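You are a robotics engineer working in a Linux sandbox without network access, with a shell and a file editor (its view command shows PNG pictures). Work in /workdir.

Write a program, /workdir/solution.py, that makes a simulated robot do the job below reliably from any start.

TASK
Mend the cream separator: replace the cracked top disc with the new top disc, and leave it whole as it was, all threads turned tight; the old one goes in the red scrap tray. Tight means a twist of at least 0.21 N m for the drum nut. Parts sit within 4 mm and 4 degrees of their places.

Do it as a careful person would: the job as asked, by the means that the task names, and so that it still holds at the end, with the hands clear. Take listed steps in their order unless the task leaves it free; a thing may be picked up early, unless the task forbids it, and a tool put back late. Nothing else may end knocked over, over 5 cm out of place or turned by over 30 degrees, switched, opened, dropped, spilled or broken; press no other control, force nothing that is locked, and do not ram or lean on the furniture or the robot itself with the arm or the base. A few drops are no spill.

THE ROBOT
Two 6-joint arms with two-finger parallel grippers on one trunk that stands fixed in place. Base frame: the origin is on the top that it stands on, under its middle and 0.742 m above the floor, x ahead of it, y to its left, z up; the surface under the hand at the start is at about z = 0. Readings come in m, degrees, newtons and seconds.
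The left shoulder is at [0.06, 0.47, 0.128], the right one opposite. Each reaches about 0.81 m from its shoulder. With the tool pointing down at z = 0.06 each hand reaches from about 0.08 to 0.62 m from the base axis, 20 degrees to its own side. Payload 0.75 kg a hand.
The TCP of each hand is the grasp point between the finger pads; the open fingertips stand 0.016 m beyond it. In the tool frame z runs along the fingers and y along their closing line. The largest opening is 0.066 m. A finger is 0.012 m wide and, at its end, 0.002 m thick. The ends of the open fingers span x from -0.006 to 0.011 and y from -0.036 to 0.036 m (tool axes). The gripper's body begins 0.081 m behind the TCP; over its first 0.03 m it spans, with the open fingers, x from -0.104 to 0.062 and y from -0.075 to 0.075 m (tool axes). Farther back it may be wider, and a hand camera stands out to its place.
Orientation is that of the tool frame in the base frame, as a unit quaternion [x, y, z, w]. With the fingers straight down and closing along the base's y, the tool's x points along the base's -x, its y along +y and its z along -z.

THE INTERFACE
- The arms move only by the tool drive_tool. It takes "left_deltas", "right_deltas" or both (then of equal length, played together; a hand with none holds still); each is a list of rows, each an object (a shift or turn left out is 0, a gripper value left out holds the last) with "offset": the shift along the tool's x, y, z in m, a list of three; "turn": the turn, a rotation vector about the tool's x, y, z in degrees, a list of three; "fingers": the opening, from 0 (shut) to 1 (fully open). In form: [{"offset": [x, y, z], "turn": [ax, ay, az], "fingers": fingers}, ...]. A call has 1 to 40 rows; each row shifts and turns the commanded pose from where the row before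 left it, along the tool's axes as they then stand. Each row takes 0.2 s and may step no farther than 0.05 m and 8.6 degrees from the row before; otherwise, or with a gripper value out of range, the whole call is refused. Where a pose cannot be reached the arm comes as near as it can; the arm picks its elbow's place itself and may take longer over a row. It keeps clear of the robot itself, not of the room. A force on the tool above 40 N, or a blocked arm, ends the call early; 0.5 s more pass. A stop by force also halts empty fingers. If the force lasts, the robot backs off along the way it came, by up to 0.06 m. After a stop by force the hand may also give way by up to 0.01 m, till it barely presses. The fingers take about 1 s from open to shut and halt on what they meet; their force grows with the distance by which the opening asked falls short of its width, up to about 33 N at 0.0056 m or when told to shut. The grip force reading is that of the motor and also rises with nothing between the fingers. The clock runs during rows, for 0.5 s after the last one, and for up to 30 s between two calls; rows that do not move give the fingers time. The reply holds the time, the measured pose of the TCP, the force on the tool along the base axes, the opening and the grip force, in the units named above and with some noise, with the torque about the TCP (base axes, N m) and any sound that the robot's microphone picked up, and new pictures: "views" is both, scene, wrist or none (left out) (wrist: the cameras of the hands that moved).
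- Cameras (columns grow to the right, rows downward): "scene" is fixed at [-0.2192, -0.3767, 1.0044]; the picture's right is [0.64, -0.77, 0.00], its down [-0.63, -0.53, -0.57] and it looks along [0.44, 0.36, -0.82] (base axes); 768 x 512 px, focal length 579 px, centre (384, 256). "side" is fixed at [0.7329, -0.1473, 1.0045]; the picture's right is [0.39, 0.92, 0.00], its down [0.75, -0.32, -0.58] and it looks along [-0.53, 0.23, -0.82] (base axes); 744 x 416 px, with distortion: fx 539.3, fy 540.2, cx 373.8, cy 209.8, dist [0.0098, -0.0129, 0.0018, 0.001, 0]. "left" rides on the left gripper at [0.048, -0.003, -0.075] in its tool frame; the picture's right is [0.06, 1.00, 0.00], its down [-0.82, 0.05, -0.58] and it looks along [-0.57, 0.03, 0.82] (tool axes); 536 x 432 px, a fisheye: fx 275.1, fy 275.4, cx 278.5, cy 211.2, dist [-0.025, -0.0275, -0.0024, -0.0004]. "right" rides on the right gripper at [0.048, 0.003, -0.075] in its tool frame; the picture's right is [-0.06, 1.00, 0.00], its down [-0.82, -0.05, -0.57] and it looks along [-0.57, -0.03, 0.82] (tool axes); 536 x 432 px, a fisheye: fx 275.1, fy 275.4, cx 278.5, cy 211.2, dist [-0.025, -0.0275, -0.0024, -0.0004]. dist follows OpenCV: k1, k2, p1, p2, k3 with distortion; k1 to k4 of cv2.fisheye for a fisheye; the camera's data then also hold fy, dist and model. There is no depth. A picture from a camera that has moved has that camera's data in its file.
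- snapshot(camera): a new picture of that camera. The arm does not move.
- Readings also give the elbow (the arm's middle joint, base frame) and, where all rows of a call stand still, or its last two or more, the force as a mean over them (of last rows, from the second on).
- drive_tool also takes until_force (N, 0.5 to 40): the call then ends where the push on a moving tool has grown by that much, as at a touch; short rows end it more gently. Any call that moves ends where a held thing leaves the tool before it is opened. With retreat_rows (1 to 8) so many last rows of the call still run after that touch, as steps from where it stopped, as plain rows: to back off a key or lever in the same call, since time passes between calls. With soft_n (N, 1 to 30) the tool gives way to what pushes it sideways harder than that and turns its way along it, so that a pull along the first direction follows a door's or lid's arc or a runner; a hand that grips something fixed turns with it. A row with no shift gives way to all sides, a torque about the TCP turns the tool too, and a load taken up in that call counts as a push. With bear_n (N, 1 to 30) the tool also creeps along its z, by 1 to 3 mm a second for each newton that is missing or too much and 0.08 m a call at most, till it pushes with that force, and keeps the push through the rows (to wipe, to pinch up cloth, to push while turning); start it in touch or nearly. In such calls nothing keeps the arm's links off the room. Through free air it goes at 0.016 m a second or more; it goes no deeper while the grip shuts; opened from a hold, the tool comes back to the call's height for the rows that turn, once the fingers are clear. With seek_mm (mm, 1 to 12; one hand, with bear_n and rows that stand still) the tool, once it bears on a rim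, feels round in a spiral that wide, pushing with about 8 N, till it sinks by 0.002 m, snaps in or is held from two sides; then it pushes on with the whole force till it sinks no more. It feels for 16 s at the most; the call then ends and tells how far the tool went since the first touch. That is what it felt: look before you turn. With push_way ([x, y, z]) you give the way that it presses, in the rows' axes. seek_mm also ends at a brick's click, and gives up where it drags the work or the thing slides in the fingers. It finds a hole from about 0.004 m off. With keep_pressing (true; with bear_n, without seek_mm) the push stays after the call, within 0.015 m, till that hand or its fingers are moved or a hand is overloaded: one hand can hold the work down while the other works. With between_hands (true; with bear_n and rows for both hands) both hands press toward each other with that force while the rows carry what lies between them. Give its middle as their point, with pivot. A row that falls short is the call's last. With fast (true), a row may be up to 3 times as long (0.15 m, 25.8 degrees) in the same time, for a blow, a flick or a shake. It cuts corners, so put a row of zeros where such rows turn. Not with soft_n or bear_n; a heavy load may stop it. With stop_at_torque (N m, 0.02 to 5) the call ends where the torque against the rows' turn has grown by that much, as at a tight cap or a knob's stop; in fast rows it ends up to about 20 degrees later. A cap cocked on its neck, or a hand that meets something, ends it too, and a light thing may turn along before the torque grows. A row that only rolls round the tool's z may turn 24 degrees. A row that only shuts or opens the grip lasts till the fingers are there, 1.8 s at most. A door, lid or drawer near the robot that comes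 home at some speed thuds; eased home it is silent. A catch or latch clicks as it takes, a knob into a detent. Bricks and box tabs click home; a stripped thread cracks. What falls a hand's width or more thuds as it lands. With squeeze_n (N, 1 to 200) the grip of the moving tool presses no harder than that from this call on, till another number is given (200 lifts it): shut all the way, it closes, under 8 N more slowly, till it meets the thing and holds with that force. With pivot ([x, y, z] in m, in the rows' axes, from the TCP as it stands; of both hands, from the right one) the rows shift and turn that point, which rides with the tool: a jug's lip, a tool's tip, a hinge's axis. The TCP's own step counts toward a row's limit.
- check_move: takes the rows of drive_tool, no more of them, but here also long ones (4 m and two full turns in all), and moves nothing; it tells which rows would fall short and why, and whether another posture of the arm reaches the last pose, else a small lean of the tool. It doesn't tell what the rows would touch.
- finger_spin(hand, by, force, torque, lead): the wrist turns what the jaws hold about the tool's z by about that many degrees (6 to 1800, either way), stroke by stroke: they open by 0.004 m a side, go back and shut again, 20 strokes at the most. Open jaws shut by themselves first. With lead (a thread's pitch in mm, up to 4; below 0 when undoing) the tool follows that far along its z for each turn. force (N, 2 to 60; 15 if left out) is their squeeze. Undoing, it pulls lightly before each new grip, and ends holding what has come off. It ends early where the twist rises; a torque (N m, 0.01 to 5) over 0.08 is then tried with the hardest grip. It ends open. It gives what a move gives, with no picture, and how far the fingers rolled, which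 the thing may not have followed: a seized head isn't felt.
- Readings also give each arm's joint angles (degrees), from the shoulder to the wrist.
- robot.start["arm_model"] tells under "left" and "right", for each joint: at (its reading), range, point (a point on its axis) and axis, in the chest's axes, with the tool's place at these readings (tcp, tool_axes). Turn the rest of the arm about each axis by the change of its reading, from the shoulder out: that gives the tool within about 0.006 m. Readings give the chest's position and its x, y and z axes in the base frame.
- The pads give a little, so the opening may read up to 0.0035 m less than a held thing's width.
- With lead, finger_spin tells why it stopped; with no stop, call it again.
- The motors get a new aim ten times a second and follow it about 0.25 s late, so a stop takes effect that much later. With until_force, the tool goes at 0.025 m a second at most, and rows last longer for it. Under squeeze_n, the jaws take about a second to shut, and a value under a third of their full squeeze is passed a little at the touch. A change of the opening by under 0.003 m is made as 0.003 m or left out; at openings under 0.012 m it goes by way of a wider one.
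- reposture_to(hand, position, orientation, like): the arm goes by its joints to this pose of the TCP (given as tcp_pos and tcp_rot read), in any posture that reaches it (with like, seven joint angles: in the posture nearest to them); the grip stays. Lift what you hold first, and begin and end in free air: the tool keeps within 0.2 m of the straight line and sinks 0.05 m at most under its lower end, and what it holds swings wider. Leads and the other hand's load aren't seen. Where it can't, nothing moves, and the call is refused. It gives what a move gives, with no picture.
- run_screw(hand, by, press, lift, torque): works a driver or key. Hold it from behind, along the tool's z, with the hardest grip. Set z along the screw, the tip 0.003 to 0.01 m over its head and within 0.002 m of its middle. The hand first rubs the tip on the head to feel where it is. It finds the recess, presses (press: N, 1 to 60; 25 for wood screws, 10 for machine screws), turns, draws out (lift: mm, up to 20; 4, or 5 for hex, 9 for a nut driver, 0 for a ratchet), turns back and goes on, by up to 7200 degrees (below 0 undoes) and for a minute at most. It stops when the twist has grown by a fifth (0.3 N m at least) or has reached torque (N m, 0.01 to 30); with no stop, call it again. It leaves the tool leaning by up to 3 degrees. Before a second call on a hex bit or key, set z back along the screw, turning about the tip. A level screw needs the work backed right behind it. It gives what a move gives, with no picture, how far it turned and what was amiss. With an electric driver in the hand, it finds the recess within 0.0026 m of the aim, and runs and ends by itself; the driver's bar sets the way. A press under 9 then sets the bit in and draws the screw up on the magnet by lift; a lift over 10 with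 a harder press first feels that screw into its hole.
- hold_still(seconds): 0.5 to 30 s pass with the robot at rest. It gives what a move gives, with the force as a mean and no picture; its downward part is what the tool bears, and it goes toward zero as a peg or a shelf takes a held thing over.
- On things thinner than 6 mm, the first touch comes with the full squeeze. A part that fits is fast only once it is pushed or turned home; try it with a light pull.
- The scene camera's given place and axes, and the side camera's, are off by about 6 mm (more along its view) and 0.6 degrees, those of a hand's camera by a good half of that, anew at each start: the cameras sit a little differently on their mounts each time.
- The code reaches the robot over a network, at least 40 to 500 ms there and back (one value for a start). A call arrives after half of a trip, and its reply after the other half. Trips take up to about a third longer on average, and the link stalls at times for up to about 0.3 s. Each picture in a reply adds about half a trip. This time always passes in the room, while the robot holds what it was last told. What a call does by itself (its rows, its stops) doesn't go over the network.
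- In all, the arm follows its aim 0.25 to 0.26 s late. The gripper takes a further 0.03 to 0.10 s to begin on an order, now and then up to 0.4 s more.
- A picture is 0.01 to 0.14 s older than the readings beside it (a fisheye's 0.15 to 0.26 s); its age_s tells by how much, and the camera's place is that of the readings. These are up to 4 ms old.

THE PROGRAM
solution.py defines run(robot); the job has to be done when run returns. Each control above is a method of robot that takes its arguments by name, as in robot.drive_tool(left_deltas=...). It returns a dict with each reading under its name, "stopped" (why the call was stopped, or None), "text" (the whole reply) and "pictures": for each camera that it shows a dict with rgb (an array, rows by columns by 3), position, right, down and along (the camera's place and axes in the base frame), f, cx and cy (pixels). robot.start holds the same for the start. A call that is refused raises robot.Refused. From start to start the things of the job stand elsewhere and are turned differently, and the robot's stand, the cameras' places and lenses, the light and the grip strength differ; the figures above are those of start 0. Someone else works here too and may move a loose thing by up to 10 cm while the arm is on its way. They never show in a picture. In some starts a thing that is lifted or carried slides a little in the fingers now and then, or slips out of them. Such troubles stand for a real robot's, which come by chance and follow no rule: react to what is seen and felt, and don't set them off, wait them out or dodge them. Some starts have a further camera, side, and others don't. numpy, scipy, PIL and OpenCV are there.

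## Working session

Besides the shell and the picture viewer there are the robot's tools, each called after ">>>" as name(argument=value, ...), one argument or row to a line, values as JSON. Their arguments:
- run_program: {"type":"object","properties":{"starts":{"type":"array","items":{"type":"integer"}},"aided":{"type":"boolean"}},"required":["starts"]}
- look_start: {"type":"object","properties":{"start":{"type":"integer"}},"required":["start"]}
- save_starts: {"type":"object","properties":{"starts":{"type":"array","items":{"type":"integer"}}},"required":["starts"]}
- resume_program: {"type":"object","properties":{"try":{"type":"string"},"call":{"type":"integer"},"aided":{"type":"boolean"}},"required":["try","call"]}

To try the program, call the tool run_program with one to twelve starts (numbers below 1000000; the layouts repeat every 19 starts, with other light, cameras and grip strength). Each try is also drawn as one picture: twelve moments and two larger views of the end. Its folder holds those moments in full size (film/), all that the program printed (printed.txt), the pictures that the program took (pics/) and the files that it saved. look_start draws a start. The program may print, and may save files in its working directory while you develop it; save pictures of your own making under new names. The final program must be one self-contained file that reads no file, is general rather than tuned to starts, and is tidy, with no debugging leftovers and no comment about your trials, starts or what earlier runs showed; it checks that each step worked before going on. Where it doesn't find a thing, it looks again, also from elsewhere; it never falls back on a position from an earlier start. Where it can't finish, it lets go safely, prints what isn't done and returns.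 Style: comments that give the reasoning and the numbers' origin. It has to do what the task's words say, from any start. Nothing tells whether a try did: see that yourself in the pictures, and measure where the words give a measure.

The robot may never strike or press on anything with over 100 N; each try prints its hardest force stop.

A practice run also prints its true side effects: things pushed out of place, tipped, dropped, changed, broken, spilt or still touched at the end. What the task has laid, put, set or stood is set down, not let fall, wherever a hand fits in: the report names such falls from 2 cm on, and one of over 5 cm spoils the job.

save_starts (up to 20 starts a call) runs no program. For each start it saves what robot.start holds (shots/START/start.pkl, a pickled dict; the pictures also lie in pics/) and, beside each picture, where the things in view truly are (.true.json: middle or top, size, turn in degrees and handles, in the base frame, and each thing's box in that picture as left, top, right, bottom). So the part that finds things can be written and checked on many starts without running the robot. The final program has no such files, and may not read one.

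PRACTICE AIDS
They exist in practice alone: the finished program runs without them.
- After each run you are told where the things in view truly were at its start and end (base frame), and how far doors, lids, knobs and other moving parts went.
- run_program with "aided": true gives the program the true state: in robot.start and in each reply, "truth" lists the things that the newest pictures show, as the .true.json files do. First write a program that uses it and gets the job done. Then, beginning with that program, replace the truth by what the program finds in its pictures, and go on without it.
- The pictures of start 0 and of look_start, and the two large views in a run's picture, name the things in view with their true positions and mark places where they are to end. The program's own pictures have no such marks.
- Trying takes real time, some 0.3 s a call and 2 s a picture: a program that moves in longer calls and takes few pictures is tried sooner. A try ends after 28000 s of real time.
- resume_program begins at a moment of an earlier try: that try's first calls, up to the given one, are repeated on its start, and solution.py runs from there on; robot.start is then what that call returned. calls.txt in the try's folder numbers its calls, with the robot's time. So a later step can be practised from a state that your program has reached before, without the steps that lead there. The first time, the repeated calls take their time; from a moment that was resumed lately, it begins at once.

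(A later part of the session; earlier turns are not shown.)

```bash
cd /workdir && cat src/d_arm.py
```

```text
# ------------------------------------------------------------------ the arms

TIP = np.array([3, 0, 15.5]) * MM       # the middle between the fingertips, in the tool frame
PAD = np.array([3, 0, 7]) * MM          # the middle of what the pads cover of a part
FULL_OPENING = 0.066
ROLL_LIMIT = 170 * DEG                  # the wrist rolls to 175 degrees

# The +y finger in mm, its y counted from half the opening, as measured in the hands' own pictures:
# its three sharpest edges, and a line round all of it that the camera sees.
FINGER_EDGES = [[(-1.2, 0.1, 14.5), (-22.8, 6.1, -44.4)], [(-1.5, -0.1, 15.1), (7.5, 0, 15.2)],
                [(8.9, 1.9, 15.3), (15.1, 15.5, -15.6)]]
FINGER_SHADOW = np.array([(-19, 5, -59), (-27, 5, -52), (-23, 5, -44), (-1.5, -1, 16.5), (9.5, 2.5, 16.5),
                          (16, 17, -14.5), (25, 20, -38), (25, 29, -39), (28, 33, -50)]) * MM


class Arm(Frame):
    """A hand whose true pose is its reading, bent by errors that the pictures bring to light:
    six joint offsets, a shift of the arm's foot, and a rest that wanders as the arm moves.
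    Together they make up the few mm and the 2 to 6 degrees by which the readings are off."""

    LASTING = np.square(np.r_[np.array([1.5, 0.6, 0.6, 3, 2, 3]) * DEG, [2 * MM] * 3])
    WANDER = spread(0.8, 0.8, 0.2, 0.25)

    def __init__(self, robot, belief, side):
        self.robot, self.side = robot, side
        self.held, self.wide = None, FULL_OPENING       # the part in the hand, and the opening that frees it
        model = robot.start["arm_model"][side]
        joints = np.array(model["point"])
        self.shoulder = joints[1] + robot.start["chest position"]
        self.upper, self.fore, self.hand = np.linalg.norm([joints[3] - joints[1], joints[5] - joints[3],
                                                           joints[5] - model["tcp"]], axis=1)
        self.home = self.poses(self.shoulder * [1, 0.92, 1] + [0.22, 0, 0.17], -UP, 0)
        super().__init__(belief, np.zeros(15), block_diag(np.diag(self.LASTING), self.WANDER))
        self.reading, self.prior = None, belief.covariance[self.index, self.index].copy()
        self.take(robot.start)
        self.mount = inverse(self.reading) @ camera_pose(robot.start["pictures"][side])
        self.camera = Frame(belief, self.mount.copy(), spread(3, 4, 0.3, 0.3), self)

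    # -- kinematics

    def posture(self, at, way):
        """Wrist, elbow and the axes of elbow, forearm and wrist for tools at 'at' that point
        along 'way', with the elbow up. Takes single vectors or arrays of them."""
        wrist = at - self.hand * way
        span = wrist - self.shoulder
        length = np.linalg.norm(span, axis=-1, keepdims=True)
        across = unit(np.cross(UP, span))
        along = np.minimum((length ** 2 + self.upper ** 2 - self.fore ** 2) / (2 * length), self.upper)
        aside = np.sqrt(self.upper ** 2 - along ** 2)
        elbow = self.shoulder + unit(span) * along + np.cross(unit(span), across) * aside
        forearm = unit(wrist - elbow)
        return wrist, elbow, across, forearm, unit(np.cross(forearm, way))

    def roll(self, T):
        """The angle of the last joint for these tool poses."""
        hinge = self.posture(T[..., :3, 3], T[..., :3, 2])[4]
        return np.arctan2(np.sum(np.cross(hinge, T[..., :3, 1]) * T[..., :3, 2], -1), np.sum(hinge * T[..., :3, 1], -1))

    def poses(self, at, way, roll):
        """The tool poses with these places, directions and angles of the last joint."""
        hinge, roll = self.posture(at, way)[4], np.asarray(roll)[..., None]
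        closing = hinge * np.cos(roll) + np.cross(way, hinge) * np.sin(roll)
        T = np.zeros(closing.shape[:-1] + (4, 4))
        T[..., :3, :] = np.stack(np.broadcast_arrays(np.cross(closing, way), closing, way, at), -1)
        T[..., 3, 3] = 1
        return T

    def strain(self, T):
        """A cost for each tool pose: 0 where the arm is at ease, infinite where it can't go.
        The wrist bends to 126 degrees, and below 15 the forearm would whirl round."""
        wrist, _, _, forearm, _ = self.posture(T[..., :3, 3], T[..., :3, 2])
        spare = self.upper + self.fore - np.linalg.norm(wrist - self.shoulder, axis=-1)
        bend = np.arccos(np.clip(np.sum(forearm * T[..., :3, 2], -1), -1, 1)) / DEG
        roll = np.abs(self.roll(T))
        return (2 * crowding(np.minimum(spare - 4 * MM, 0.44 - spare), 45 * MM) + 0.3 * np.square(roll / 2)
                + 3 * crowding(np.minimum(bend - 15, 124 - bend), 10) + 3 * crowding(ROLL_LIMIT - roll, 20 * DEG))

    def twists(self, reading):
        """How the tool moves with each of the lasting errors."""
        wrist, elbow, across, forearm, hinge = self.posture(reading[:3, 3], reading[:3, 2])
        axes = np.array([UP, across, across, forearm, hinge, reading[:3, 2]])
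        through = np.array([self.shoulder, self.shoulder, elbow, wrist, wrist, wrist])
        return np.c_[np.r_[np.cross(through, axes).T, axes.T], np.eye(6, 3)]

    def truth(self, reading):
        """Where the tool is believed to be at that reading."""
        return screw(self.twists(reading) @ self.local[:9]) @ reading @ screw(self.local[9:])

    def pose(self):
        return self.truth(self.reading)

    def jacobian(self):
        J = np.zeros((6, len(self.belief.covariance)))
        J[:, self.index] = np.c_[self.twists(self.reading), adjoint(self.pose())]
        return J

    def correct(self, error):
        self.local = self.local + error

    def register(self, reading):
        """Takes a new reading. The farther the hand has gone, the less the wandering error is known."""
        if self.reading is not None:
            step = inverse(self.reading) @ reading
            keep = np.exp(-np.linalg.norm(step[:3, 3]) / 0.15 - np.linalg.norm(turn_of(step)) / 2 - 0.01)
            wander = slice(self.index.start + 9, self.index.stop)
            self.local[9:] *= keep
            self.belief.covariance[wander] *= keep
            self.belief.covariance[:, wander] *= keep
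            self.belief.covariance[wander, wander] += (1 - keep ** 2) * self.WANDER
        self.reading = reading

    # -- motion

    def take(self, reply):
        """Takes this arm's readings from a reply."""
        turn = Rotation.from_quat(reply[self.side + "_tcp_rot"]).as_matrix()
        self.register(pose(reply[self.side + "_tcp_pos"], turn))
        self.opening = reply[self.side + "_opening"]
        self.push = reply[self.side + "_wrist_force"][2]
        self.twist = -self.reading[:3, 2] @ reply[self.side + "_wrist_torque"]

    def at_home(self):
        return np.linalg.norm(self.pose()[:3, 3] - self.home[:3, 3]) < 0.04

    def has_lost(self):
        """Whether the fingers have shut much farther than the held part would let them."""
        width = HANDLING[self.held.name].width * MM if self.held else 0
        return self.held and self.opening < max(width - 6 * MM, 0.45 * width)

    def drive(self, rows, **stops):
        """Plays the rows. Returns whether all of them ran."""
        for first in range(0, len(rows), 40):
            try:
                reply = self.robot.drive_tool(**{self.side + "_deltas": rows[first:first + 40]}, views="none", **stops)
            except self.robot.Refused as refusal:
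                raise Mishap(f"a move was refused ({refusal})") from None
            self.take(reply)
            if self.has_lost():
                raise Mishap(f"the {self.held.name} has slipped out of the fingers")
            if reply["stopped"]:
                return False
        return True

    def line(self, start, end, count):
        """Poses along the straight line, rolling the way that the wrist's stops allow."""
        t = np.linspace(0, 1, count + 1)[:, None]
        return self.poses(start[:3, 3] * (1 - t) + end[:3, 3] * t, unit(start[:3, 2] * (1 - t) + end[:3, 2] * t),
                          self.roll(start) * (1 - t[:, 0]) + self.roll(end) * t[:, 0])

    def move(self, *targets, step=0.03, **stops):
        """Moves the true tool through these poses. The rows are laid from the reading on, so the
        joints' friction makes the hand fall short by some millimetres, but never overshoot."""
        rows, start = [], self.reading
        for target in targets:
            end = target
            for _ in range(3):
                end = end @ inverse(self.truth(end)) @ target
            rough = self.line(start, end, 12)
            swing = 12 * max(map(angle_between, rough, rough[1:]))
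            length = np.linalg.norm(end[:3, 3] - start[:3, 3])
            path = self.line(start, end, int(max(length / step, swing / (7 * DEG))) + 1)    # a row may turn 8.6 degrees
            for a, b in zip(path, path[1:]):
                change = inverse(a) @ b
                rows.append({"offset": change[:3, 3].tolist(), "turn": (turn_of(change) / DEG).tolist()})
            start = end
        return self.drive(rows + [{}], **stops)

    def near(self, target, within, height, point):
        """Whether a point of the tool is that near its place, sideways and in height, and the tool is turned right."""
        miss = carry(target, point) - carry(self.pose(), point)
        return (np.linalg.norm(miss[:2]) < within and abs(miss[2]) < height
                and angle_between(self.pose(), target) < 1.5 * DEG)

    def settle(self, target, within, height, point=TIP):
        """Corrects until the tool is near the target. Shoulder and elbow break loose in jumps of
        up to 8 mm, mostly in height, so they go down gently and leave the last bit sideways to the wrist."""
        for _ in range(8):
            if self.near(target, within, height, point):
                return
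            now = self.pose()
            miss = carry(target, point) - carry(now, point)
            wrist = carry(now, -self.hand * UP)
            lever = carry(now, point) - wrist
            swung = pose(wrist, np.cross(lever, miss * [1, 1, 0]) / (lever @ lever)) @ pose(-wrist) @ now
            if self.near(target, 4 * MM, height, point) and angle_between(swung, target) < 1.3 * DEG:
                self.move(swung)
            elif miss[2] < -height:
                self.move(raised(target, height / 2), step=2 * MM, until_force=10)
            else:
                self.move(raised(target, -miss[2] * (abs(miss[2]) < height)), step=0.02)

    def lower(self, target, way=UP):
        """Goes gently down to a pose, from that way. Returns the height that is left where something bears
        the hand. A long way ends up to 12 mm too low, so it is aimed short. Friction reads as up to 7 N,
        so a touch takes 10; but where friction holds the hand still, that reads below 4 N.
        Pushing on would twist a part in the fingers, unless it is all but seated."""
        left, touches, stuck = (self.pose() - target)[:3, 3] @ way, 0, False
        for _ in range(10):
            if left < 1.5 * MM or touches > (left < 6 * MM):
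                break
            aim = raised(self.pose(), -left, way) if stuck else target      # steering on would wind up a side push
            ran = self.move(raised(aim, min(left / 2, 8 * MM) * (left > 10 * MM), way), step=2 * MM, until_force=10)
            before, left = left, (self.pose() - target)[:3, 3] @ way
            stuck = before - left < 0.3 * MM
            touches += not ran or self.push > (4 if stuck else 12)
        return left

    def spin(self, angle, lead=0.0, step=20 * DEG, **stops):
        """Rolls the tool about its own axis, going ahead by 'lead' for each full turn."""
        count = int(abs(angle) / step) + 1
        row = {"turn": [0, 0, angle / count / DEG], "offset": [0, 0, lead * angle / count / (2 * np.pi)]}
        return self.drive([row] * count, **stops)

    def fingers(self, opening):
        """Opens the fingers that wide, or shuts them with the full grip for 0."""
        self.wide = opening or self.wide
        self.drive([{"fingers": opening / FULL_OPENING}, {}])

    def balls(self, opening):
        """Balls (x, y, z, radius) in the tool frame that cover the fingers, the gripper's body and its camera."""
        half = opening / 2 / MM
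        fingers = [(x, sign * (half + y), z, r) for sign in (1, -1)
                   for x, y, z, r in ((3, 1, 11, 6), (2, 6, -5, 12), (0, 11, -25, 20), (0, 15, -48, 28))]
        body = [(x, y, -106, 27) for x in (-80, -25, 40) for y in (-52, 0, 52)]
        return np.array(fingers + body + [(60, 0, -90, 32), (0, 0, -160, 60), (0, 0, -210, 55)]) * MM

    def bulk(self):
        """Balls in the room that cover the whole arm with a margin, for blanking it out of pictures."""
        T, balls = self.pose(), self.balls(self.opening)
        wrist, elbow = self.posture(T[:3, 3], T[:3, 2])[:2]
        links = np.vstack([np.linspace(self.shoulder, elbow, 7), np.linspace(elbow, wrist, 7)])
        return np.r_[np.c_[carry(T, balls[:, :3]), balls[:, 3] + 20 * MM], np.c_[links, [0.06] * 7 + [0.08] * 7]]
```

```bash
cd /workdir && cat src/c_parts.py src/f_plan.py
```

```text
# ------------------------------------------------------------------ the parts

def rounded(length, width, radius, height):
    """The corners of a rounded rectangle, in mm."""
    return [((length / 2 - radius) * np.sign(np.cos(middle)) + radius * np.cos(a),
             (width / 2 - radius) * np.sign(np.sin(middle)) + radius * np.sin(a), height)
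            for middle in np.radians([45, 135, 225, 315]) for a in middle + np.radians([-45, -15, 15, 45])]


def pipe(height):
    """A spout's pipe, which leaves its ring along x and droops by 6 degrees."""
    return Lathe([(5, 0, 0, 0), (8, 0, 0, 1), (6.5, 54.7, 1, 0), (5, 54.7, 0.5, 0)],
                 pose((61 * MM, 0, height * MM), (0, 96.3 * DEG, 0)))


# The parts' sizes in mm, as measured in pictures of them. The base includes the disc stack and the spindle.
DISC = Lathe([(7.7, 21, 0.3, 0), (25, 0, 0, 0), (29.3, 0, 1, 1), (13, 20, 0.3, 1), (13, 33, 1, 0), (7.7, 33, 1.5, 0)])
SHAPES = {
    "board": [Wire(rounded(320, 760, 1, 12), 0.5)],
    "base": [Lathe([(0, 0, 0, 0), (72.5, 0, 0.5, 0), (74, 12, 0, 1), (65, 67, 0, 0), (63.5, 70, 0.5, 0),
                    (38, 70, 0.3, 0.6), (38, 88.5, 0.6, 0), (36, 90, 0.6, 0), (23.3, 90, 1, 1), (8.8, 106, 0.3, 0),
                    (6.7, 106, 0, 1), (6.7, 132, 0.5, 0), (5.8, 132, 0, 1), (5.8, 143, 0, 0), (5, 144, 1, 0),
                    (0, 144, 0, 0)])],
    "tray": [Wire(rounded(125, 110, 10, 28)), Wire(rounded(119, 104, 7, 4), 0.3), Wire(rounded(125, 110, 10, 0), 0.3)],
    "old disc": [DISC],
    "new disc": [DISC],
    "hood": [Lathe([(33, 0, 0, 0), (36, 0, 0.7, 0.5), (36, 8, 1, 0.5), (19, 27, 0.7, 0.5), (19, 42, 1, 0),
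                    (7.7, 42, 1, 0), (7.7, 38, 0.3, 0), (16, 38, 0, 0), (16, 26, 0, 0), (33, 7, 0, 0)])],
    "nut": [Lathe([(6, 0, 0, 0), (15, 0, 0.7, 0.7), (15, 12, 1, 0), (6, 12, 0.5, 0)])],
    "blue spout": [Lathe([(40, 0, 0.3, 0), (63, 0, 1, 1), (63, 40, 1, 0), (59, 40, 1, 0), (59, 4, 0.2, 0),
                          (43, 4, 0.2, 0), (43, 24, 0.7, 0), (40, 24, 0.7, 0)])],
    "yellow spout": [Lathe([(40, 7, 0.3, 0), (53, 7, 0, 0), (53, 0, 0, 0), (56, 0, 0.5, 0.5), (56, 7, 0, 0),
                            (63, 7, 1, 1), (63, 47, 1, 0), (59, 47, 1, 0), (59, 11, 0.2, 0), (43, 11, 0.2, 0),
                            (43, 31, 0.7, 0), (40, 31, 0.7, 0)])],
    "bowl": [Lathe([(0, 7, 0, 0), (53, 7, 0, 0), (53, 0, 0, 0), (56, 0, 0.5, 0.5), (56, 7, 0, 0), (63, 7, 0.7, 1),
                    (72, 33, 0, 1), (76.4, 75, 1, 0), (71.8, 75, 0.7, 0), (68, 33, 0, 0), (60, 10.6, 1, 0),
                    (3.5, 10.6, 1.5, 0), (0, 10.6, 0, 0)])],
}
PIPES = {"blue spout": [pipe(14.6)], "yellow spout": [pipe(22.2)]}
# A spout's colour: a mix of the logarithms of red, green and blue, which doesn't change with the
# brightness, and the value of it that wood and steel stay below. The spouts have some 0.4 more.
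TINTS = {"blue spout": ((-1, 0, 1), -0.05), "yellow spout": ((0, 1, -1), 0.55)}

# Upright cylinders (x, y, top, radius) that cover each thing, the widest first.
COVER = {name: np.array(cylinders) * MM for name, cylinders in {
    "base": [(0, 0, 70, 74), (0, 0, 90, 38), (0, 0, 106, 23), (0, 0, 144, 7)],
    "old disc": [(0, 0, 8, 30), (0, 0, 20, 22), (0, 0, 33, 13)],
    "new disc": [(0, 0, 8, 30), (0, 0, 20, 22), (0, 0, 33, 13)],
    "hood": [(0, 0, 14, 36), (0, 0, 27, 28), (0, 0, 42, 19)],
    "nut": [(0, 0, 12, 15)],
    "blue spout": [(0, 0, 40, 63), (78, 0, 22, 14), (104, 0, 20, 14)],
    "yellow spout": [(0, 0, 47, 63), (78, 0, 30, 14), (104, 0, 27, 14)],
    "bowl": [(0, 0, 75, 77)],
    "tray": [(0, 0, 28, 55)] + [(x, y, 28, 42) for x in (-30, 30) for y in (-22.5, 22.5)],
}.items()}
RADIUS = {name: cylinders[0, 3] for name, cylinders in COVER.items()}
HEIGHT = {name: cylinders[:, 2].max() for name, cylinders in COVER.items()}

# How each part is handled, in mm and degrees. The middle of the pads goes to 'radius' and 'height':
# the wide parts are pinched by their wall, the others by their neck. 'slope' tips the hand outward,
# by the wall's own slope and some 3 degrees for the sag of a thing held at one side. The bowl hides
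# the separator from the hand's camera, unless that swings out past its rim by a 'lean'. The fingers
# come in at 'opening' and read 'width' on a good grip. From 'entry' above its seat downward the
# part has little play, so there it is lined up before it goes on. On its side it 'lies' with that tilt.
Handling = namedtuple("Handling", "radius height slope lean opening width entry lies")
HANDLING = {
    "bowl": Handling(73.3, 65.5, 9, -14, 22, 1.6, 12, 84),
    "yellow spout": Handling(61, 40.5, 3, 0, 20, 2.4, 12, 90),
    "blue spout": Handling(61, 33.5, 3, 0, 20, 2.4, 32, 90),
    "nut": Handling(0, 12.5, 0, 0, 46, 27.5, 16, 90),
    "hood": Handling(0, 39, 0, 0, 56, 37, 20, 117),
    "old disc": Handling(0, 32, 0, 0, 46, 24, 37, 116),
    "new disc": Handling(0, 32, 0, 0, 46, 24, 37, 116),
}


# ------------------------------------------------------------------ planning

HEADROOM = 20 * MM      # kept over the separator on the way; the hand strays by about half of that
# The robot's own trunk and the feet of its arms, as cylinders like those of the parts.
FIXTURES = np.array([(0, 0, 1, 0.05), (0.06, 0.47, 0.15, 0.11), (0.06, -0.47, 0.15, 0.11)])
Plan = namedtuple("Plan", "cost arm grip goal")


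def sideways(grips):
    """Whether the fingers lie across the part's axis, at 60 degrees to it or more."""
    return grips[..., 2, 2] > -np.cos(60 * DEG)


class Planner:
    """Chooses the arm, the grip and the spot, by trying them all against reach and clearance."""

    def __init__(self, scene):
        self.scene = scene
        self.failures = []      # the tool poses at which something went wrong

    def obstacles(self, *left_out):
        """Cylinders for all that stands on the table, but for these frames and what rides on them."""
        parts = [part for loose in self.scene.loose() for part in self.scene.family(loose)
                 if not any(part.rides_on(frame) for frame in left_out)]
        return np.vstack([FIXTURES] + [np.c_[carry(part.pose(), COVER[part.name][:, :3]), COVER[part.name][:, 3]]
                                       for part in parts])

    def ceiling(self, *left_out):
        """The height at which fingertips or a part's foot pass over everything."""
        return self.obstacles(*left_out)[len(FIXTURES):, 2].max(initial=0) + HEADROOM

    def gap(self, T, balls, cylinders, any_height=False):
        """For each pose, the room between balls that ride on it and the cylinders or the leaflet, which stands along
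        the board's far edge and leans back by a quarter of its height. Only the fingers' ends may near the board."""
        centres = np.einsum("...ij,bj->...bi", T[..., :3, :3], balls[:, :3]) + T[..., None, :3, 3]
        x, _, z = np.moveaxis(carry(inverse(self.scene.board.pose()), centres), -1, 0)
        room = np.minimum(BOARD_HALF[0] + 5 * MM + 0.25 * z - x, z - BOARD_TOP + (any_height | (balls[:, 3] < 15 * MM)))
        for x, y, top, radius in cylinders:
            aside = np.hypot(centres[..., 0] - x, centres[..., 1] - y) - radius
            above = 0 if any_height else np.maximum(centres[..., 2] - top, 0)
            room = np.minimum(room, np.where(above > 0, np.hypot(np.maximum(aside, 0), above), aside))
        return np.min(room - balls[:, 3], -1)

    def grips(self, part):
        """Tool poses in the part's frame, with their costs. A hand may lean about its closing
        line, to reach farther or to right a fallen part. The nut has to lie on the axis that the wrist
        rolls about. A spout is best taken beside its pipe, where the hand's camera sees how that points."""
        how, grips, costs = HANDLING[part.name], [], []
        pad = pose(-PAD * [part.name != "nut", 1, 1])
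        piped = part in self.scene.spouts
        for bearing in range(30, 331, 15) if piped else range(0, 360, 15):
            wall = pose(turn=bearing * DEG * UP) @ pose((how.radius * MM, 0, how.height * MM), (0, how.slope * DEG, 0))
            for heading in (90, -90) if how.radius else (90,):
                from_pipe = piped * min(bearing * np.sign(heading) % 360 - 30, 45)
                for lean in range(-49, 50, 7):
                    grips.append(wall @ pose(turn=heading * DEG * UP) @ pose(turn=(0, (180 + lean) * DEG, 0)) @ pad)
                    costs.append(((lean - how.lean) / 14) ** 2 + from_pipe / 5)
        return np.array(grips), np.array(costs)

    def side_grips(self, part):
        """The same for a part that lies on its side: from above, across its neck, with the closing line
        level and the tips 2 mm shy. Beyond a lean of 112 degrees the fingers would meet its skirt."""
        neck = pose(HANDLING[part.name].height * MM * UP, np.arctan2(*part.pose()[2, 1::-1]) * UP)
        leans, flips = (values.ravel() for values in np.meshgrid(range(70, 113, 7), (0, np.pi)))
        grips = [neck @ pose(turn=(0, (180 + lean) * DEG, 0)) @ pose(turn=flip * UP) @ pose(-PAD - 2 * MM * UP)
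                 for lean, flip in zip(leans, flips)]
        return np.array(grips), np.square((leans - 91) / 14)

    def tipped(self, part, grip):
        """How the part stands when it is let go. From a side grip the hand can only get it onto its
        rim; 49 degrees are well short of tipping over, so from there it drops onto its foot."""
        toward_hand = -unit(grip[:3, 2] * [1, 1, 0])
        rim = -RADIUS[part.name] * toward_hand
        return pose(rim, 49 * DEG * sideways(grip) * np.cross(toward_hand, UP)) @ pose(-rim)

    def effort(self, arm, part, places, grips, cylinders):
        """The cost of holding the part by each grip at each place, down there and up at the ceiling.
        A hand isn't held again within 4 cm and 20 degrees of where it has failed twice."""
        tools = places[:, None] @ grips
        rise = np.maximum(self.ceiling(part) - places[:, None, 2, 3], 0)
        cost = arm.strain(tools) + arm.strain(lifted(tools, tools[..., 2, 3] + rise))
        failed = sum((apart(tools, T) < 0.04) & (np.linalg.norm((tools - T)[..., :3, :3], axis=(-1, -2)) < 0.5)
                     for T in self.failures)
        cost += crowding(2.0 - failed, 2)
        if part.name == "nut":          # no lean on the thread
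            cost[np.outer(apart(places, self.scene.base.pose()) < 5 * MM, grips[:, 2, 2] > -np.cos(6 * DEG))] = np.inf
        able = np.isfinite(cost)
        cost[able] += crowding(self.gap(tools[able], arm.balls(HANDLING[part.name].opening * MM), cylinders), 20 * MM)
        return cost

    def spots(self, part):
        """Free places on the board for the part, in the board's frame, with their costs. The
        big parts come off first and go to the far ends, which leaves room for the others."""
        radius = RADIUS[part.name]
        board, edge = self.scene.board.pose(), BOARD_HALF - max(0.7 * radius + 26 * MM, 50 * MM)
        spots = np.array([pose((x, y, BOARD_TOP)) for x in np.linspace(-edge[0], edge[0], 11)
                          for y in np.linspace(-edge[1], edge[1], 33)])
        spots = (spots[:, None] @ turns(30 if part in self.scene.spouts else 60)).reshape(-1, 4, 4)
        room = self.gap(board @ spots, COVER[part.name], self.obstacles(part), any_height=True)
        costs = crowding(room - 12 * MM, 30 * MM) - np.abs(spots[:, 1, 3]) * 5 * (radius > 0.05)
        spots, costs = spots[np.isfinite(costs)], costs[np.isfinite(costs)]
        return spots, costs + 10 * self.stranded(part, board @ spots)

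    def stranded(self, part, places):
        """For each place, whether none of the best grips for the part's seat could take it from there with ease."""
        seat, (grips, costs), least = self.scene.seats[part.name], self.grips(part), np.inf
        for arm in self.scene.arms.values():
            seated = costs + self.effort(arm, part, seat.pose()[None], grips, self.around(part, seat))[0]
            best = np.argsort(seated)[:12]
            least = np.minimum(least, self.effort(arm, part, places, grips[best], self.obstacles(part)) + seated[best])
        return least.min(1) > 10

    def goals(self, part, onto):
        """The poses, in that frame, in which the part may be set down on the board, the tray or a seat."""
        if onto is self.scene.board:
            return self.spots(part)
        goals = turns(360 if part in self.scene.spouts else 15)
        if onto is self.scene.tray:
            return lifted(goals, TRAY_FLOOR), np.zeros(len(goals))
        return goals, 2.5 * (goals[:, 0, 0] < 0.99) * (part.name in ("bowl", "hood"))         # best turned as it was

    def around(self, part, frame):
        """What a hand has to keep clear of at that frame. On the separator and in the tray every grip has room."""
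        return self.obstacles(part, *[home for home in (self.scene.base, self.scene.tray) if frame.rides_on(home)])

    def plan(self, part, onto, holder=None):
        """The best arm, grip and goal for bringing the part onto that frame, or None."""
        goals, goal_costs = self.goals(part, onto)
        places, start, best = onto.pose() @ goals, part.pose(), Plan(np.inf, None, None, None)
        for arm in [holder] if holder else self.scene.arms.values():
            if holder:
                grips, costs = inverse(part.local)[None], np.zeros(1)
            else:
                grips, costs = self.side_grips(part) if self.scene.toppled(part) else self.grips(part)
                costs += self.effort(arm, part, start[None], grips, self.around(part, part))[0]
            if onto is not self.scene.board:
                costs[sideways(grips)] = np.inf
            some = np.argsort(costs)[:min(np.isfinite(costs).sum(), 60000 // (len(goals) + 1))]
            if len(some) and len(goals):
                tips = np.array([self.tipped(part, grip) for grip in grips[some]])
                ends = tips @ grips[some]
                total = self.effort(arm, part, places, ends, self.around(part, onto))
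                total += costs[some] + goal_costs[:, None]
                total += 0.3 * np.square(arm.roll(places[:, None] @ ends) - arm.roll(start @ grips[some]))
                goal, grip = np.unravel_index(np.argmin(total), total.shape)
                if total[goal, grip] < best.cost:
                    best = Plan(total[goal, grip], arm, grips[some[grip]], goals[goal] @ tips[grip])
        return best if best.arm else None
```

```bash
cd /workdir && cat src/e_scene.py
```

```text
# ------------------------------------------------------------------ finding things

BOARD_TOP = 12 * MM
TRAY_FLOOR = 4 * MM
BOARD_HALF = np.array([0.16, 0.38])
# Each part's seat on the whole separator: its height in mm and its heading in degrees.
SEATS = {"old disc": (90, 0), "hood": (90, 0), "nut": (132, 0),
         "blue spout": (70, 110), "yellow spout": (103, -110), "bowl": (143, 0)}
THREAD = 10.5 * MM              # how far the nut rises before it is free
ALL_ROUND = turns(3)
PIPE_CONTRAST = 0.35            # a pipe in view gives 0.6 to 1, other things seldom over 0.25
# The table is searched in tiles, so small that a part looks alike all over each.
TILE = 0.08
TILES = np.array([(x, y, BOARD_TOP) for x in np.arange(0.1, 0.55, TILE) for y in np.arange(-0.44, 0.45, TILE)])
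# The ways in which a fallen part may lean or lie, about 15 degrees apart.
ASKEW = [pose(turn=tilt * DEG * turn[:3, 0]) for tilt in (*range(0, 121, 15), 180)
         for turn in turns(int(15 / max(np.sin(tilt * DEG), 0.04)))]


class Scene:
    """The arms, the cameras and the parts, and the ways of looking at them."""

    def __init__(self, robot):
        self.robot, self.belief = robot, Belief()
        self.arms = {side: Arm(robot, self.belief, side) for side in ("left", "right")}
        self.fixed = {name: Frame(self.belief, camera_pose(picture), spread(6, 9, 0.6, 0.6))
                      for name, picture in robot.start["pictures"].items() if name not in self.arms}
        self.parts = {name: Part(self.belief, name, body, PIPES.get(name, ())) for name, body in SHAPES.items()}
        self.base, self.board, self.tray = (self.parts[name] for name in ("base", "board", "tray"))
        self.seats = {}
        for name, (height, heading) in SEATS.items():
            seat = pose(height * MM * UP, heading * DEG * UP)
            self.seats[name] = Frame(self.belief, seat, spread(0, 0, 0, 0.7), self.base)
            self.parts[name].reset(np.eye(4), spread(0.7, 0.2, 0.1, 0), self.seats[name])
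        self.seats["new disc"] = self.seats["old disc"]
        self.spouts = [self.parts["blue spout"], self.parts["yellow spout"]]

    def family(self, frame):
        return [part for part in self.belief.parts if part.rides_on(frame)]

    def bodies(self, frame):
        return [part.body for part in self.family(frame)]

    def loose(self):
        """The things that stand on the table by themselves, as far as they have been found."""
        return [part for part in self.belief.parts if part.parent is None and part is not self.board and part.found()]

    def stands(self, part):
        """Whether a loose part stands on its foot, if only aslant over the board's edge."""
        return tilt_of(part.pose()) < 22 * DEG and part.pose()[2, 3] < BOARD_TOP + 15 * MM

    def toppled(self, part):
        """Whether one of the small parts lies on its side. They tip over at 60 to 68 degrees."""
        return not HANDLING[part.name].radius and tilt_of(part.pose()) > 60 * DEG

    def jostle(self):
        """Admits that a touch may have pushed the separator, and the spouts on it within their play."""
        self.base.loosen(spread(0.6, 0, 0, 0))
        for spout in self.spouts:
            if spout.rides_on(self.base):
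                spout.loosen(spread(0.7, 0, 0, 1.5))

    # -- pictures

    def picture(self, camera):
        return self.robot.snapshot(camera=camera)["pictures"][camera]

    def fixed_views(self):
        """New pictures from the fixed cameras, with the arms blanked out."""
        views = [View(self.picture(name), camera) for name, camera in self.fixed.items()]
        for view in views:
            for ball in np.vstack([arm.bulk() for arm in self.arms.values()]):
                radius = view.focal[0] * ball[3] / np.linalg.norm(ball[:3] - view.camera.pose()[:3, 3])
                cv2.circle(view.open, np.int32(view.pixels(ball[:3])), int(radius), 0, -1)
        return views

    def hand_view(self, arm, masked=True):
        """A new picture from a hand's camera, with the lens's dark rim and the fingers blanked out."""
        picture = self.picture(arm.side)
        arm.register(camera_pose(picture) @ inverse(arm.mount))
        view = View(picture, arm.camera)
        height, width = view.open.shape
        rows, columns = np.mgrid[:height, :width]
        view.open[np.hypot(columns - view.centre[0], rows - view.centre[1]) > 1.01 * view.focal[0]] = 0
        for sign, border in ((1, width), (-1, 0)) if masked else ():
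            corners = (FINGER_SHADOW + [0, arm.opening / 2, 0]) * [1, sign, 1]
            line = view.pixels(carry(arm.pose(), np.concatenate(np.linspace(corners[:-1], corners[1:], 4, axis=1))))
            shadow = np.vstack([line, (border, line[-1, 1]), (border, height), (line[0, 0], height)])
            cv2.fillPoly(view.open, [np.int32(shadow)], 0)
        return view

    def calibrate(self, arm):
        """Finds the hand's camera from how it sees the fingers."""
        edges = [Wire((np.array(edge) + [0, arm.opening / 2 / MM, 0]) * [1, sign, 1], closed=False)
                 for edge in FINGER_EDGES for sign in (1, -1)]
        fingers = Part(self.belief, "fingers", edges)
        fingers.reset(np.eye(4), spread(0.15, 0.15, 0, 0), arm)
        self.see(self.hand_view(arm, masked=False), [fingers])
        self.belief.parts.remove(fingers)

    def see(self, view, parts, least=0.5):
        """Corrects the belief by this view, if at least that share of the parts' edges shows."""
        fit = Fit(view, parts).search()
        seen = fit.shown.sum() > 10 and fit.match() > least
        fit.accept() if seen else fit.reject()
        return seen

    def follow(self, view, part, doubts, only=None, least=0.45):
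        """Sees a part with all that rides on it, allowing for ever more movement until it fits.
        A fit that needs more freedom has to be clearly better than the one before. The pipes are
        left out: among so many edges they count too little to be sure of, yet would fix the heading.
        Returns whether it fits, or None where too little of it is in sight."""
        saved, best = self.belief.save(), (-np.inf, 0, None)
        for doubt in doubts:
            self.belief.restore(saved)
            part.loosen(doubt)
            fit = Fit(view, only or self.bodies(part)).search()
            fit.accept()
            if fit.shown.sum() > 10 and fit.score > best[0] + 2:
                best = fit.score, fit.match(), self.belief.save()
            if best[1] > max(least, 0.65) or fit.shown.sum() <= 10:
                break
        self.belief.restore(best[2] if best[1] > least else saved)
        return best[2] and bool(best[1] > least)

    def pipe_contrast(self, view, spout):
        """For each of the turns ALL_ROUND, how much more the pipe's strip in the picture has the
        spout's colour than the strips 12 degrees to either side."""
        axis = carry(spout.pipe.shapes[0].place, np.outer(np.linspace(12, 48, 5) * MM, UP))
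        points = np.vstack([carry(spout.pose() @ turn, axis) for turn in ALL_ROUND])
        seen = view.clear(points, [part.body for part in self.belief.parts])
        share = np.where(seen, view.tinted(view.pixels(points), *TINTS[spout.name]), np.nan).reshape(len(ALL_ROUND), -1)
        return np.nan_to_num(share - np.fmax(np.roll(share, 4, 0), np.roll(share, -4, 0))).mean(1)

    def see_pipes(self, view):
        """A spout's ring fits however it is turned, so its heading is found from its pipe alone:
        by its edges where it is believed to be, or else by its colour and then by its edges."""
        for spout in self.spouts:
            if self.follow(view, spout, [0, spread(0, 0, 0, 5)], [spout.pipe], least=0.7):
                continue
            saved, contrast = self.belief.save(), self.pipe_contrast(view, spout)
            if contrast.max() > PIPE_CONTRAST:
                turn = ALL_ROUND[contrast.argmax()]
                spout.hand_to(spout.parent, turn)
                if not self.follow(view, spout, [spread(0, 0, 0, 5)], [spout.pipe], least=0.6):
                    self.belief.restore(saved)
                elif abs(heading_of(turn)) > 15 * DEG:
                    raise Mishap(f"the {spout.name} points another way")

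    def orient(self, views):
        """Turns the separator so that the pipes on it lie where their colours show. Returns whether they do."""
        spouts = [spout for spout in self.spouts if spout.rides_on(self.base)]
        contrasts = [self.pipe_contrast(view, spout) for view in views for spout in spouts]
        if contrasts:
            self.base.hand_to(None, ALL_ROUND[np.argmax(sum(contrasts))])
        return not contrasts or np.max(sum(contrasts)) > PIPE_CONTRAST

    def see_board(self):
        """The separator stands in the middle of its board."""
        self.board.reset(pose(-BOARD_TOP * UP), spread(10, 0, 0, 3), self.base)
        self.board.hand_to(None)
        for view in self.fixed_views():
            self.see(view, [self.board], least=0.3)

    # -- searching

    def backdrop(self, view, part):
        """The edges of all else that has been found, as they would show without this part."""
        here, part.local = part.local, pose(-9 * UP)
        outline = Outline(view, [other.body for other in self.belief.parts if other.found() or other is part])
        part.local = here
        return outline

    def scan(self, view, part, tiles, stances, reach):
        """Slides the part's outline over the table in each stance, and returns the best poses that
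        lie apart. Edges that belong to other things don't count."""
        edges, known = view.edge_map(3), self.backdrop(view, part)
        taken = np.zeros(edges.shape, np.uint8)
        for pixel, way in zip(known.pixels[known.open], known.bins[known.open]):
            cv2.circle(taken[way], np.int32(pixel), 4, 1, -1)
        edges = np.where(taken, np.minimum(edges, 0), edges)
        steps = np.arange(-reach, reach + MM, 5 * MM)
        shifts = np.array([(x, y, 0) for x in steps for y in steps])
        found, part.parent = [], None
        for tile in tiles:
            for stance in stances:
                part.local = pose(tile) @ stance
                outline = Outline(view, self.bodies(part))
                some = slice(None, None, len(outline.points) // 300 + 1)
                pixels = view.pixels(outline.points[some] + shifts[:, None])
                weights = outline.weights[some] / (outline.weights[some].sum() + 20)
                scores = view.read(edges, pixels, outline.bins[some]) @ weights
                found.append((scores.max(), pose(shifts[scores.argmax()]) @ part.local))
        best = []
        for _, T in sorted(found, key=lambda item: -item[0])[:200]:
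            if all(np.linalg.norm((T - other)[:3, 2:] * [0.04, 1]) > 0.02 for other in best):
                best.append(T)
        return best

    def overhang(self, T):
        """How far a place lies beyond the board's edge; negative on the board."""
        return np.max(np.abs(carry(inverse(self.board.pose()), T[:3, 3])[:2]) - BOARD_HALF)

    def footing(self, part, T):
        """For a part that stands about there: its pose, the doubt of that, and the frame that both are given in."""
        if self.tray.found() and RADIUS[part.name] < 40 * MM and apart(T, self.tray.pose()) < 45 * MM:
            return lifted(inverse(self.tray.pose()) @ T, TRAY_FLOOR), spread(15, 0.3, 0.1, 6), self.tray
        if part is self.base or self.overhang(T) < -10 * MM:
            return T, spread(15, 0.3, 0.1, 6), None
        return raised(T, -BOARD_TOP / 2), spread(15, 5, 9, 6), None      # on the table, or aslant over the board's edge

    def plausible(self, view, part):
        """No part stands inside another or in the leaflet. A spout's edges have its colour (a quarter
        of them or more), and the tray is red: its hue is below 20 degrees, that of the wood above."""
        T = part.pose()
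        if part is self.base:
            return True
        if carry(inverse(self.board.pose()), T[:3, 3])[0] > BOARD_HALF[0]:
            return False
        if self.stands(part) and any(apart(T, other.pose()) < 0.8 * (RADIUS[part.name] + RADIUS[other.name])
                                     for other in self.loose() if not part.rides_on(other)):
            return False
        if part in self.spouts:
            outline = Outline(view, [part.body])
            return np.nansum(view.tinted(outline.pixels, *TINTS[part.name])) > 0.15 * outline.open.sum()
        inside = view.pixels(carry(T, [(x, y, 0.02) for x in (-0.04, 0, 0.04) for y in (-0.035, 0, 0.035)]))
        hue, saturation, _ = view.colours(cv2.cvtColor(view.rgb, cv2.COLOR_RGB2HSV), inside)
        return part is not self.tray or np.mean(((hue <= 10) | (hue > 170)) & (saturation > 90)) > 0.6

    def borrowed(self, view, part):
        """Round things are easily seen in each other's edges. This is the share of the part's edges that the other
        things would show without it, too: up to three quarters where it sits on them, nearly all for a phantom."""
        own, rest = Outline(view, self.bodies(part)), self.backdrop(view, part)
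        close = np.linalg.norm(own.pixels[:, None] - rest.pixels, axis=2) < 3
        same = close & (np.abs(own.normals @ rest.normals.T) > 0.9)
        return np.average(same.any(1), weights=own.weights * own.open + 1e-9)

    def standing(self, view, part, within=np.inf):
        """The likeliest upright poses of a part by one view, up to that far from where it was.
        Each comes with its doubt and the frame that both are given in."""
        last, seat, found = part.pose(), self.seats.get(part.name), []
        tiles = TILES[np.linalg.norm(TILES[:, :2] - last[:2, 3], axis=1) < within + 0.7 * TILE]
        stances = turns(15)[:12] if part is self.tray else [pose(turn=heading_of(last) * UP)]
        for T in self.scan(view, part, tiles, stances, TILE / 2):
            part.reset(*self.footing(part, T))
            if len(found) < 5 and self.plausible(view, part):
                found.append(self.footing(part, T))
        if part is self.tray:                   # it is nearly square, so it may fit crosswise too
            found = [(self.scan(view, part, [T[:3, 3]], turns(5)[:36], 5 * MM)[0], *rest) for T, *rest in found]
            found += [(T @ turns(90)[1], *rest) for T, *rest in found]
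        # A lost part may have fallen on its seat, true or askew. Only a hand's camera tells that for sure.
        if seat and view.fisheye and within == np.inf:
            T = pose(THREAD * UP * (part.name == "nut"), heading_of(inverse(seat.pose()) @ last) * UP)
            found += [(T, spread(1.5, 1, 0.5, 6), seat), (raised(T, 8 * MM), spread(6, 6, 8, 6), seat)]
        return found

    def fallen(self, view, part, stances):
        """The likeliest poses of a part that touches the board in one of these stances, near where it fell."""
        tiles = TILES[np.linalg.norm(TILES[:, :2] - part.fell_at[:2, 3], axis=1) < 0.25]
        rims, middle = part.shapes[0].corners, HEIGHT[part.name] / 2 * UP
        stances = [lifted(T @ pose(-middle), np.max(rims @ [np.sin(tilt_of(T)), -T[2, 2]])) for T in stances]
        return [(T, carry(T, middle)) for T in self.scan(view, part, tiles, stances, TILE / 2)[:8]]

    def lying(self, view, part):
        """The same as standing, for a part that has rolled onto its side or its head."""
        tilts = HANDLING[part.name].lies, 180
        stances = [pose(turn=tilt * DEG * turn[:3, 0]) for tilt in tilts for turn in turns(12)]
        return [(T, seen_from(T, spread(8, 1.5, 3, 8, middle)), None) for T, middle in self.fallen(view, part, stances)]

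    def leaning(self, view, part):
        """The same for a part that leans on the separator or lies on its shoulder. It may be
        nearer to the camera than the scan over the board has it."""
        found = []
        for T, middle in self.fallen(view, part, ASKEW):
            nearer = np.r_[0.05 * (view.camera.pose()[:3, 3] - middle), 0, 0, 0]
            found.append((T, seen_from(T, spread(6, 6, 8, 8, middle) + np.outer(nearer, nearer)), None))
        return found

    def find(self, part, views, candidates, least=0.0):
        """Searches the views for the part, and takes the pose that all of them together bear out best. Where a
        hand looks, its arm hides things from the fixed cameras, so these only serve as witnesses.
        Returns the score, or 0 where no pose scores more than the least. The wide parts have so many
        edges that they score about 20 or more, while a phantom of theirs gets little over half of that."""
        wide = part.name in HANDLING and HANDLING[part.name].radius > 0
        saved, best = self.belief.save(), (max(least, 15 * wide), None)
        for view in views[:1] if views[0].fisheye else views:
            for candidate in candidates(view, part):
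                self.belief.restore(saved)
                part.reset(*candidate)
                score = self.witness(part, [view] + [other for other in views if other is not view])
                if score > best[0] and self.plausible(view, part) and self.borrowed(view, part) < 0.82:
                    best = score, self.belief.save()
            self.belief.restore(saved)
        self.belief.restore(best[1] or saved)
        return best[0] if best[1] else 0

    def locate(self, part, views):
        """Finds a part standing. After a fall it may lie or lean too, but the more freedom that leaves, the
        better it has to fit: chance scores up to 13 there, and a true lean some twice as much as the rest."""
        score = self.find(part, views, self.standing)
        for candidates, margin in () if part.fell_at is None else ((self.lying, 1.2), (self.leaning, 1.5)):
            score = self.find(part, views, candidates, margin * max(score, 10)) or score
        return score

    def witness(self, part, views):
        """Fits a part that was just found in the first view to all views, and adds up how well that goes.
        Over a whole table, chance matches nearly two thirds of an outline, so it takes more than that. A rim
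        seen edge-on fits any straight line, so half of the edges have to show in every direction, too."""
        score = 0
        for view in views:
            fit = Fit(view, self.bodies(part)).search()
            sure = fit.match() > 0.66 and fit.weakest > 0.5 and fit.framed > 0.3
            if fit.shown.sum() > 12 and (sure if view is views[0] else fit.match() > 0.5):
                fit.accept()
                score += fit.score
            else:
                fit.reject()
                if view is views[0] or view.fisheye and fit.shown.sum() > 60:
                    return 0
        return score if part is not self.base or self.orient(views) else 0

    def missing(self, part, views):
        """Whether some view ought to show the part about where it is believed to be, and none does."""
        saved, matches = self.belief.save(), []
        for view in views:
            part.loosen(spread(4, 0, 0, 0))         # fixed cameras and hands never quite agree
            fit = Fit(view, self.bodies(part)).search()
            matches += [fit.match()] * bool(fit.shown.sum() > 15)
            self.belief.restore(saved)
        return bool(matches) and max(matches) < 0.55

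    def moved(self):
        """Checks with the fixed cameras that the loose things stand where they did. Returns those that don't."""
        views, moved = self.fixed_views(), []
        for part in self.loose():
            before = part.pose()[:3, 3]
            if self.missing(part, views) and self.find(part, views, partial(self.standing, within=0.12)):
                moved += [part] * bool(np.linalg.norm(part.pose()[:3, 3] - before) > 15 * MM)
        for view in views:
            self.see_pipes(view)
        return moved
```

```bash
cd /workdir && ls runs | grep -E '^03[0-4]' | head -60; grep -n "held up" runs/034_start610004/log.txt | head -20; head -5 runs/034_start610004/calls.txt; cat dev/lg.sh
```

```text
030_start600001
030_start600002
030_start600003
030_start600004
031_start500012
032_start600005
032_start600006
032_start600007
032_start600008
032_start600009
032_start600010
032_start600011
032_start600012
033_start600006
033_start600007
033_start600013
033_start600014
033_start600015
033_start600016
033_start600017
033_start600018
034_start610001
034_start610002
034_start610003
034_start610004
034_start610005
034_start610006
034_start610007
034_start610008
034_start610009
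034_start610010
034_start610011
034_start610012
879:>>> The new disc is held up 20 mm above its place.
895:>>> The new disc is held up 19 mm above its place.
906:>>> The new disc is held up 20 mm above its place.
917:>>> The new disc is held up 20 mm above its place.
938:>>> The new disc is held up 20 mm above its place.
975:>>> The new disc is held up 20 mm above its place.
987:>>> The new disc is held up 21 mm above its place.
999:>>> The new disc is held up 20 mm above its place.
1012:>>> The new disc is held up 20 mm above its place.
1 0.2 s snapshot
2 2.2 s drive_tool
3 2.3 s snapshot
4 3.7 s drive_tool
5 3.8 s snapshot
#!/bin/sh
# lg.sh run from to : log lines between two call numbers
awk -v a=$2 -v b=$3 '{ if ($1 ~ /^[0-9]+$/) n=$1; else if ($1=="==") n=$2; if (n>=a && n<=b) print }' /workdir/runs/$1/log.txt | sed -E 's/ T \[[^]]*\]//; s/  +/ /g' | cut -c1-${4:-230}
```

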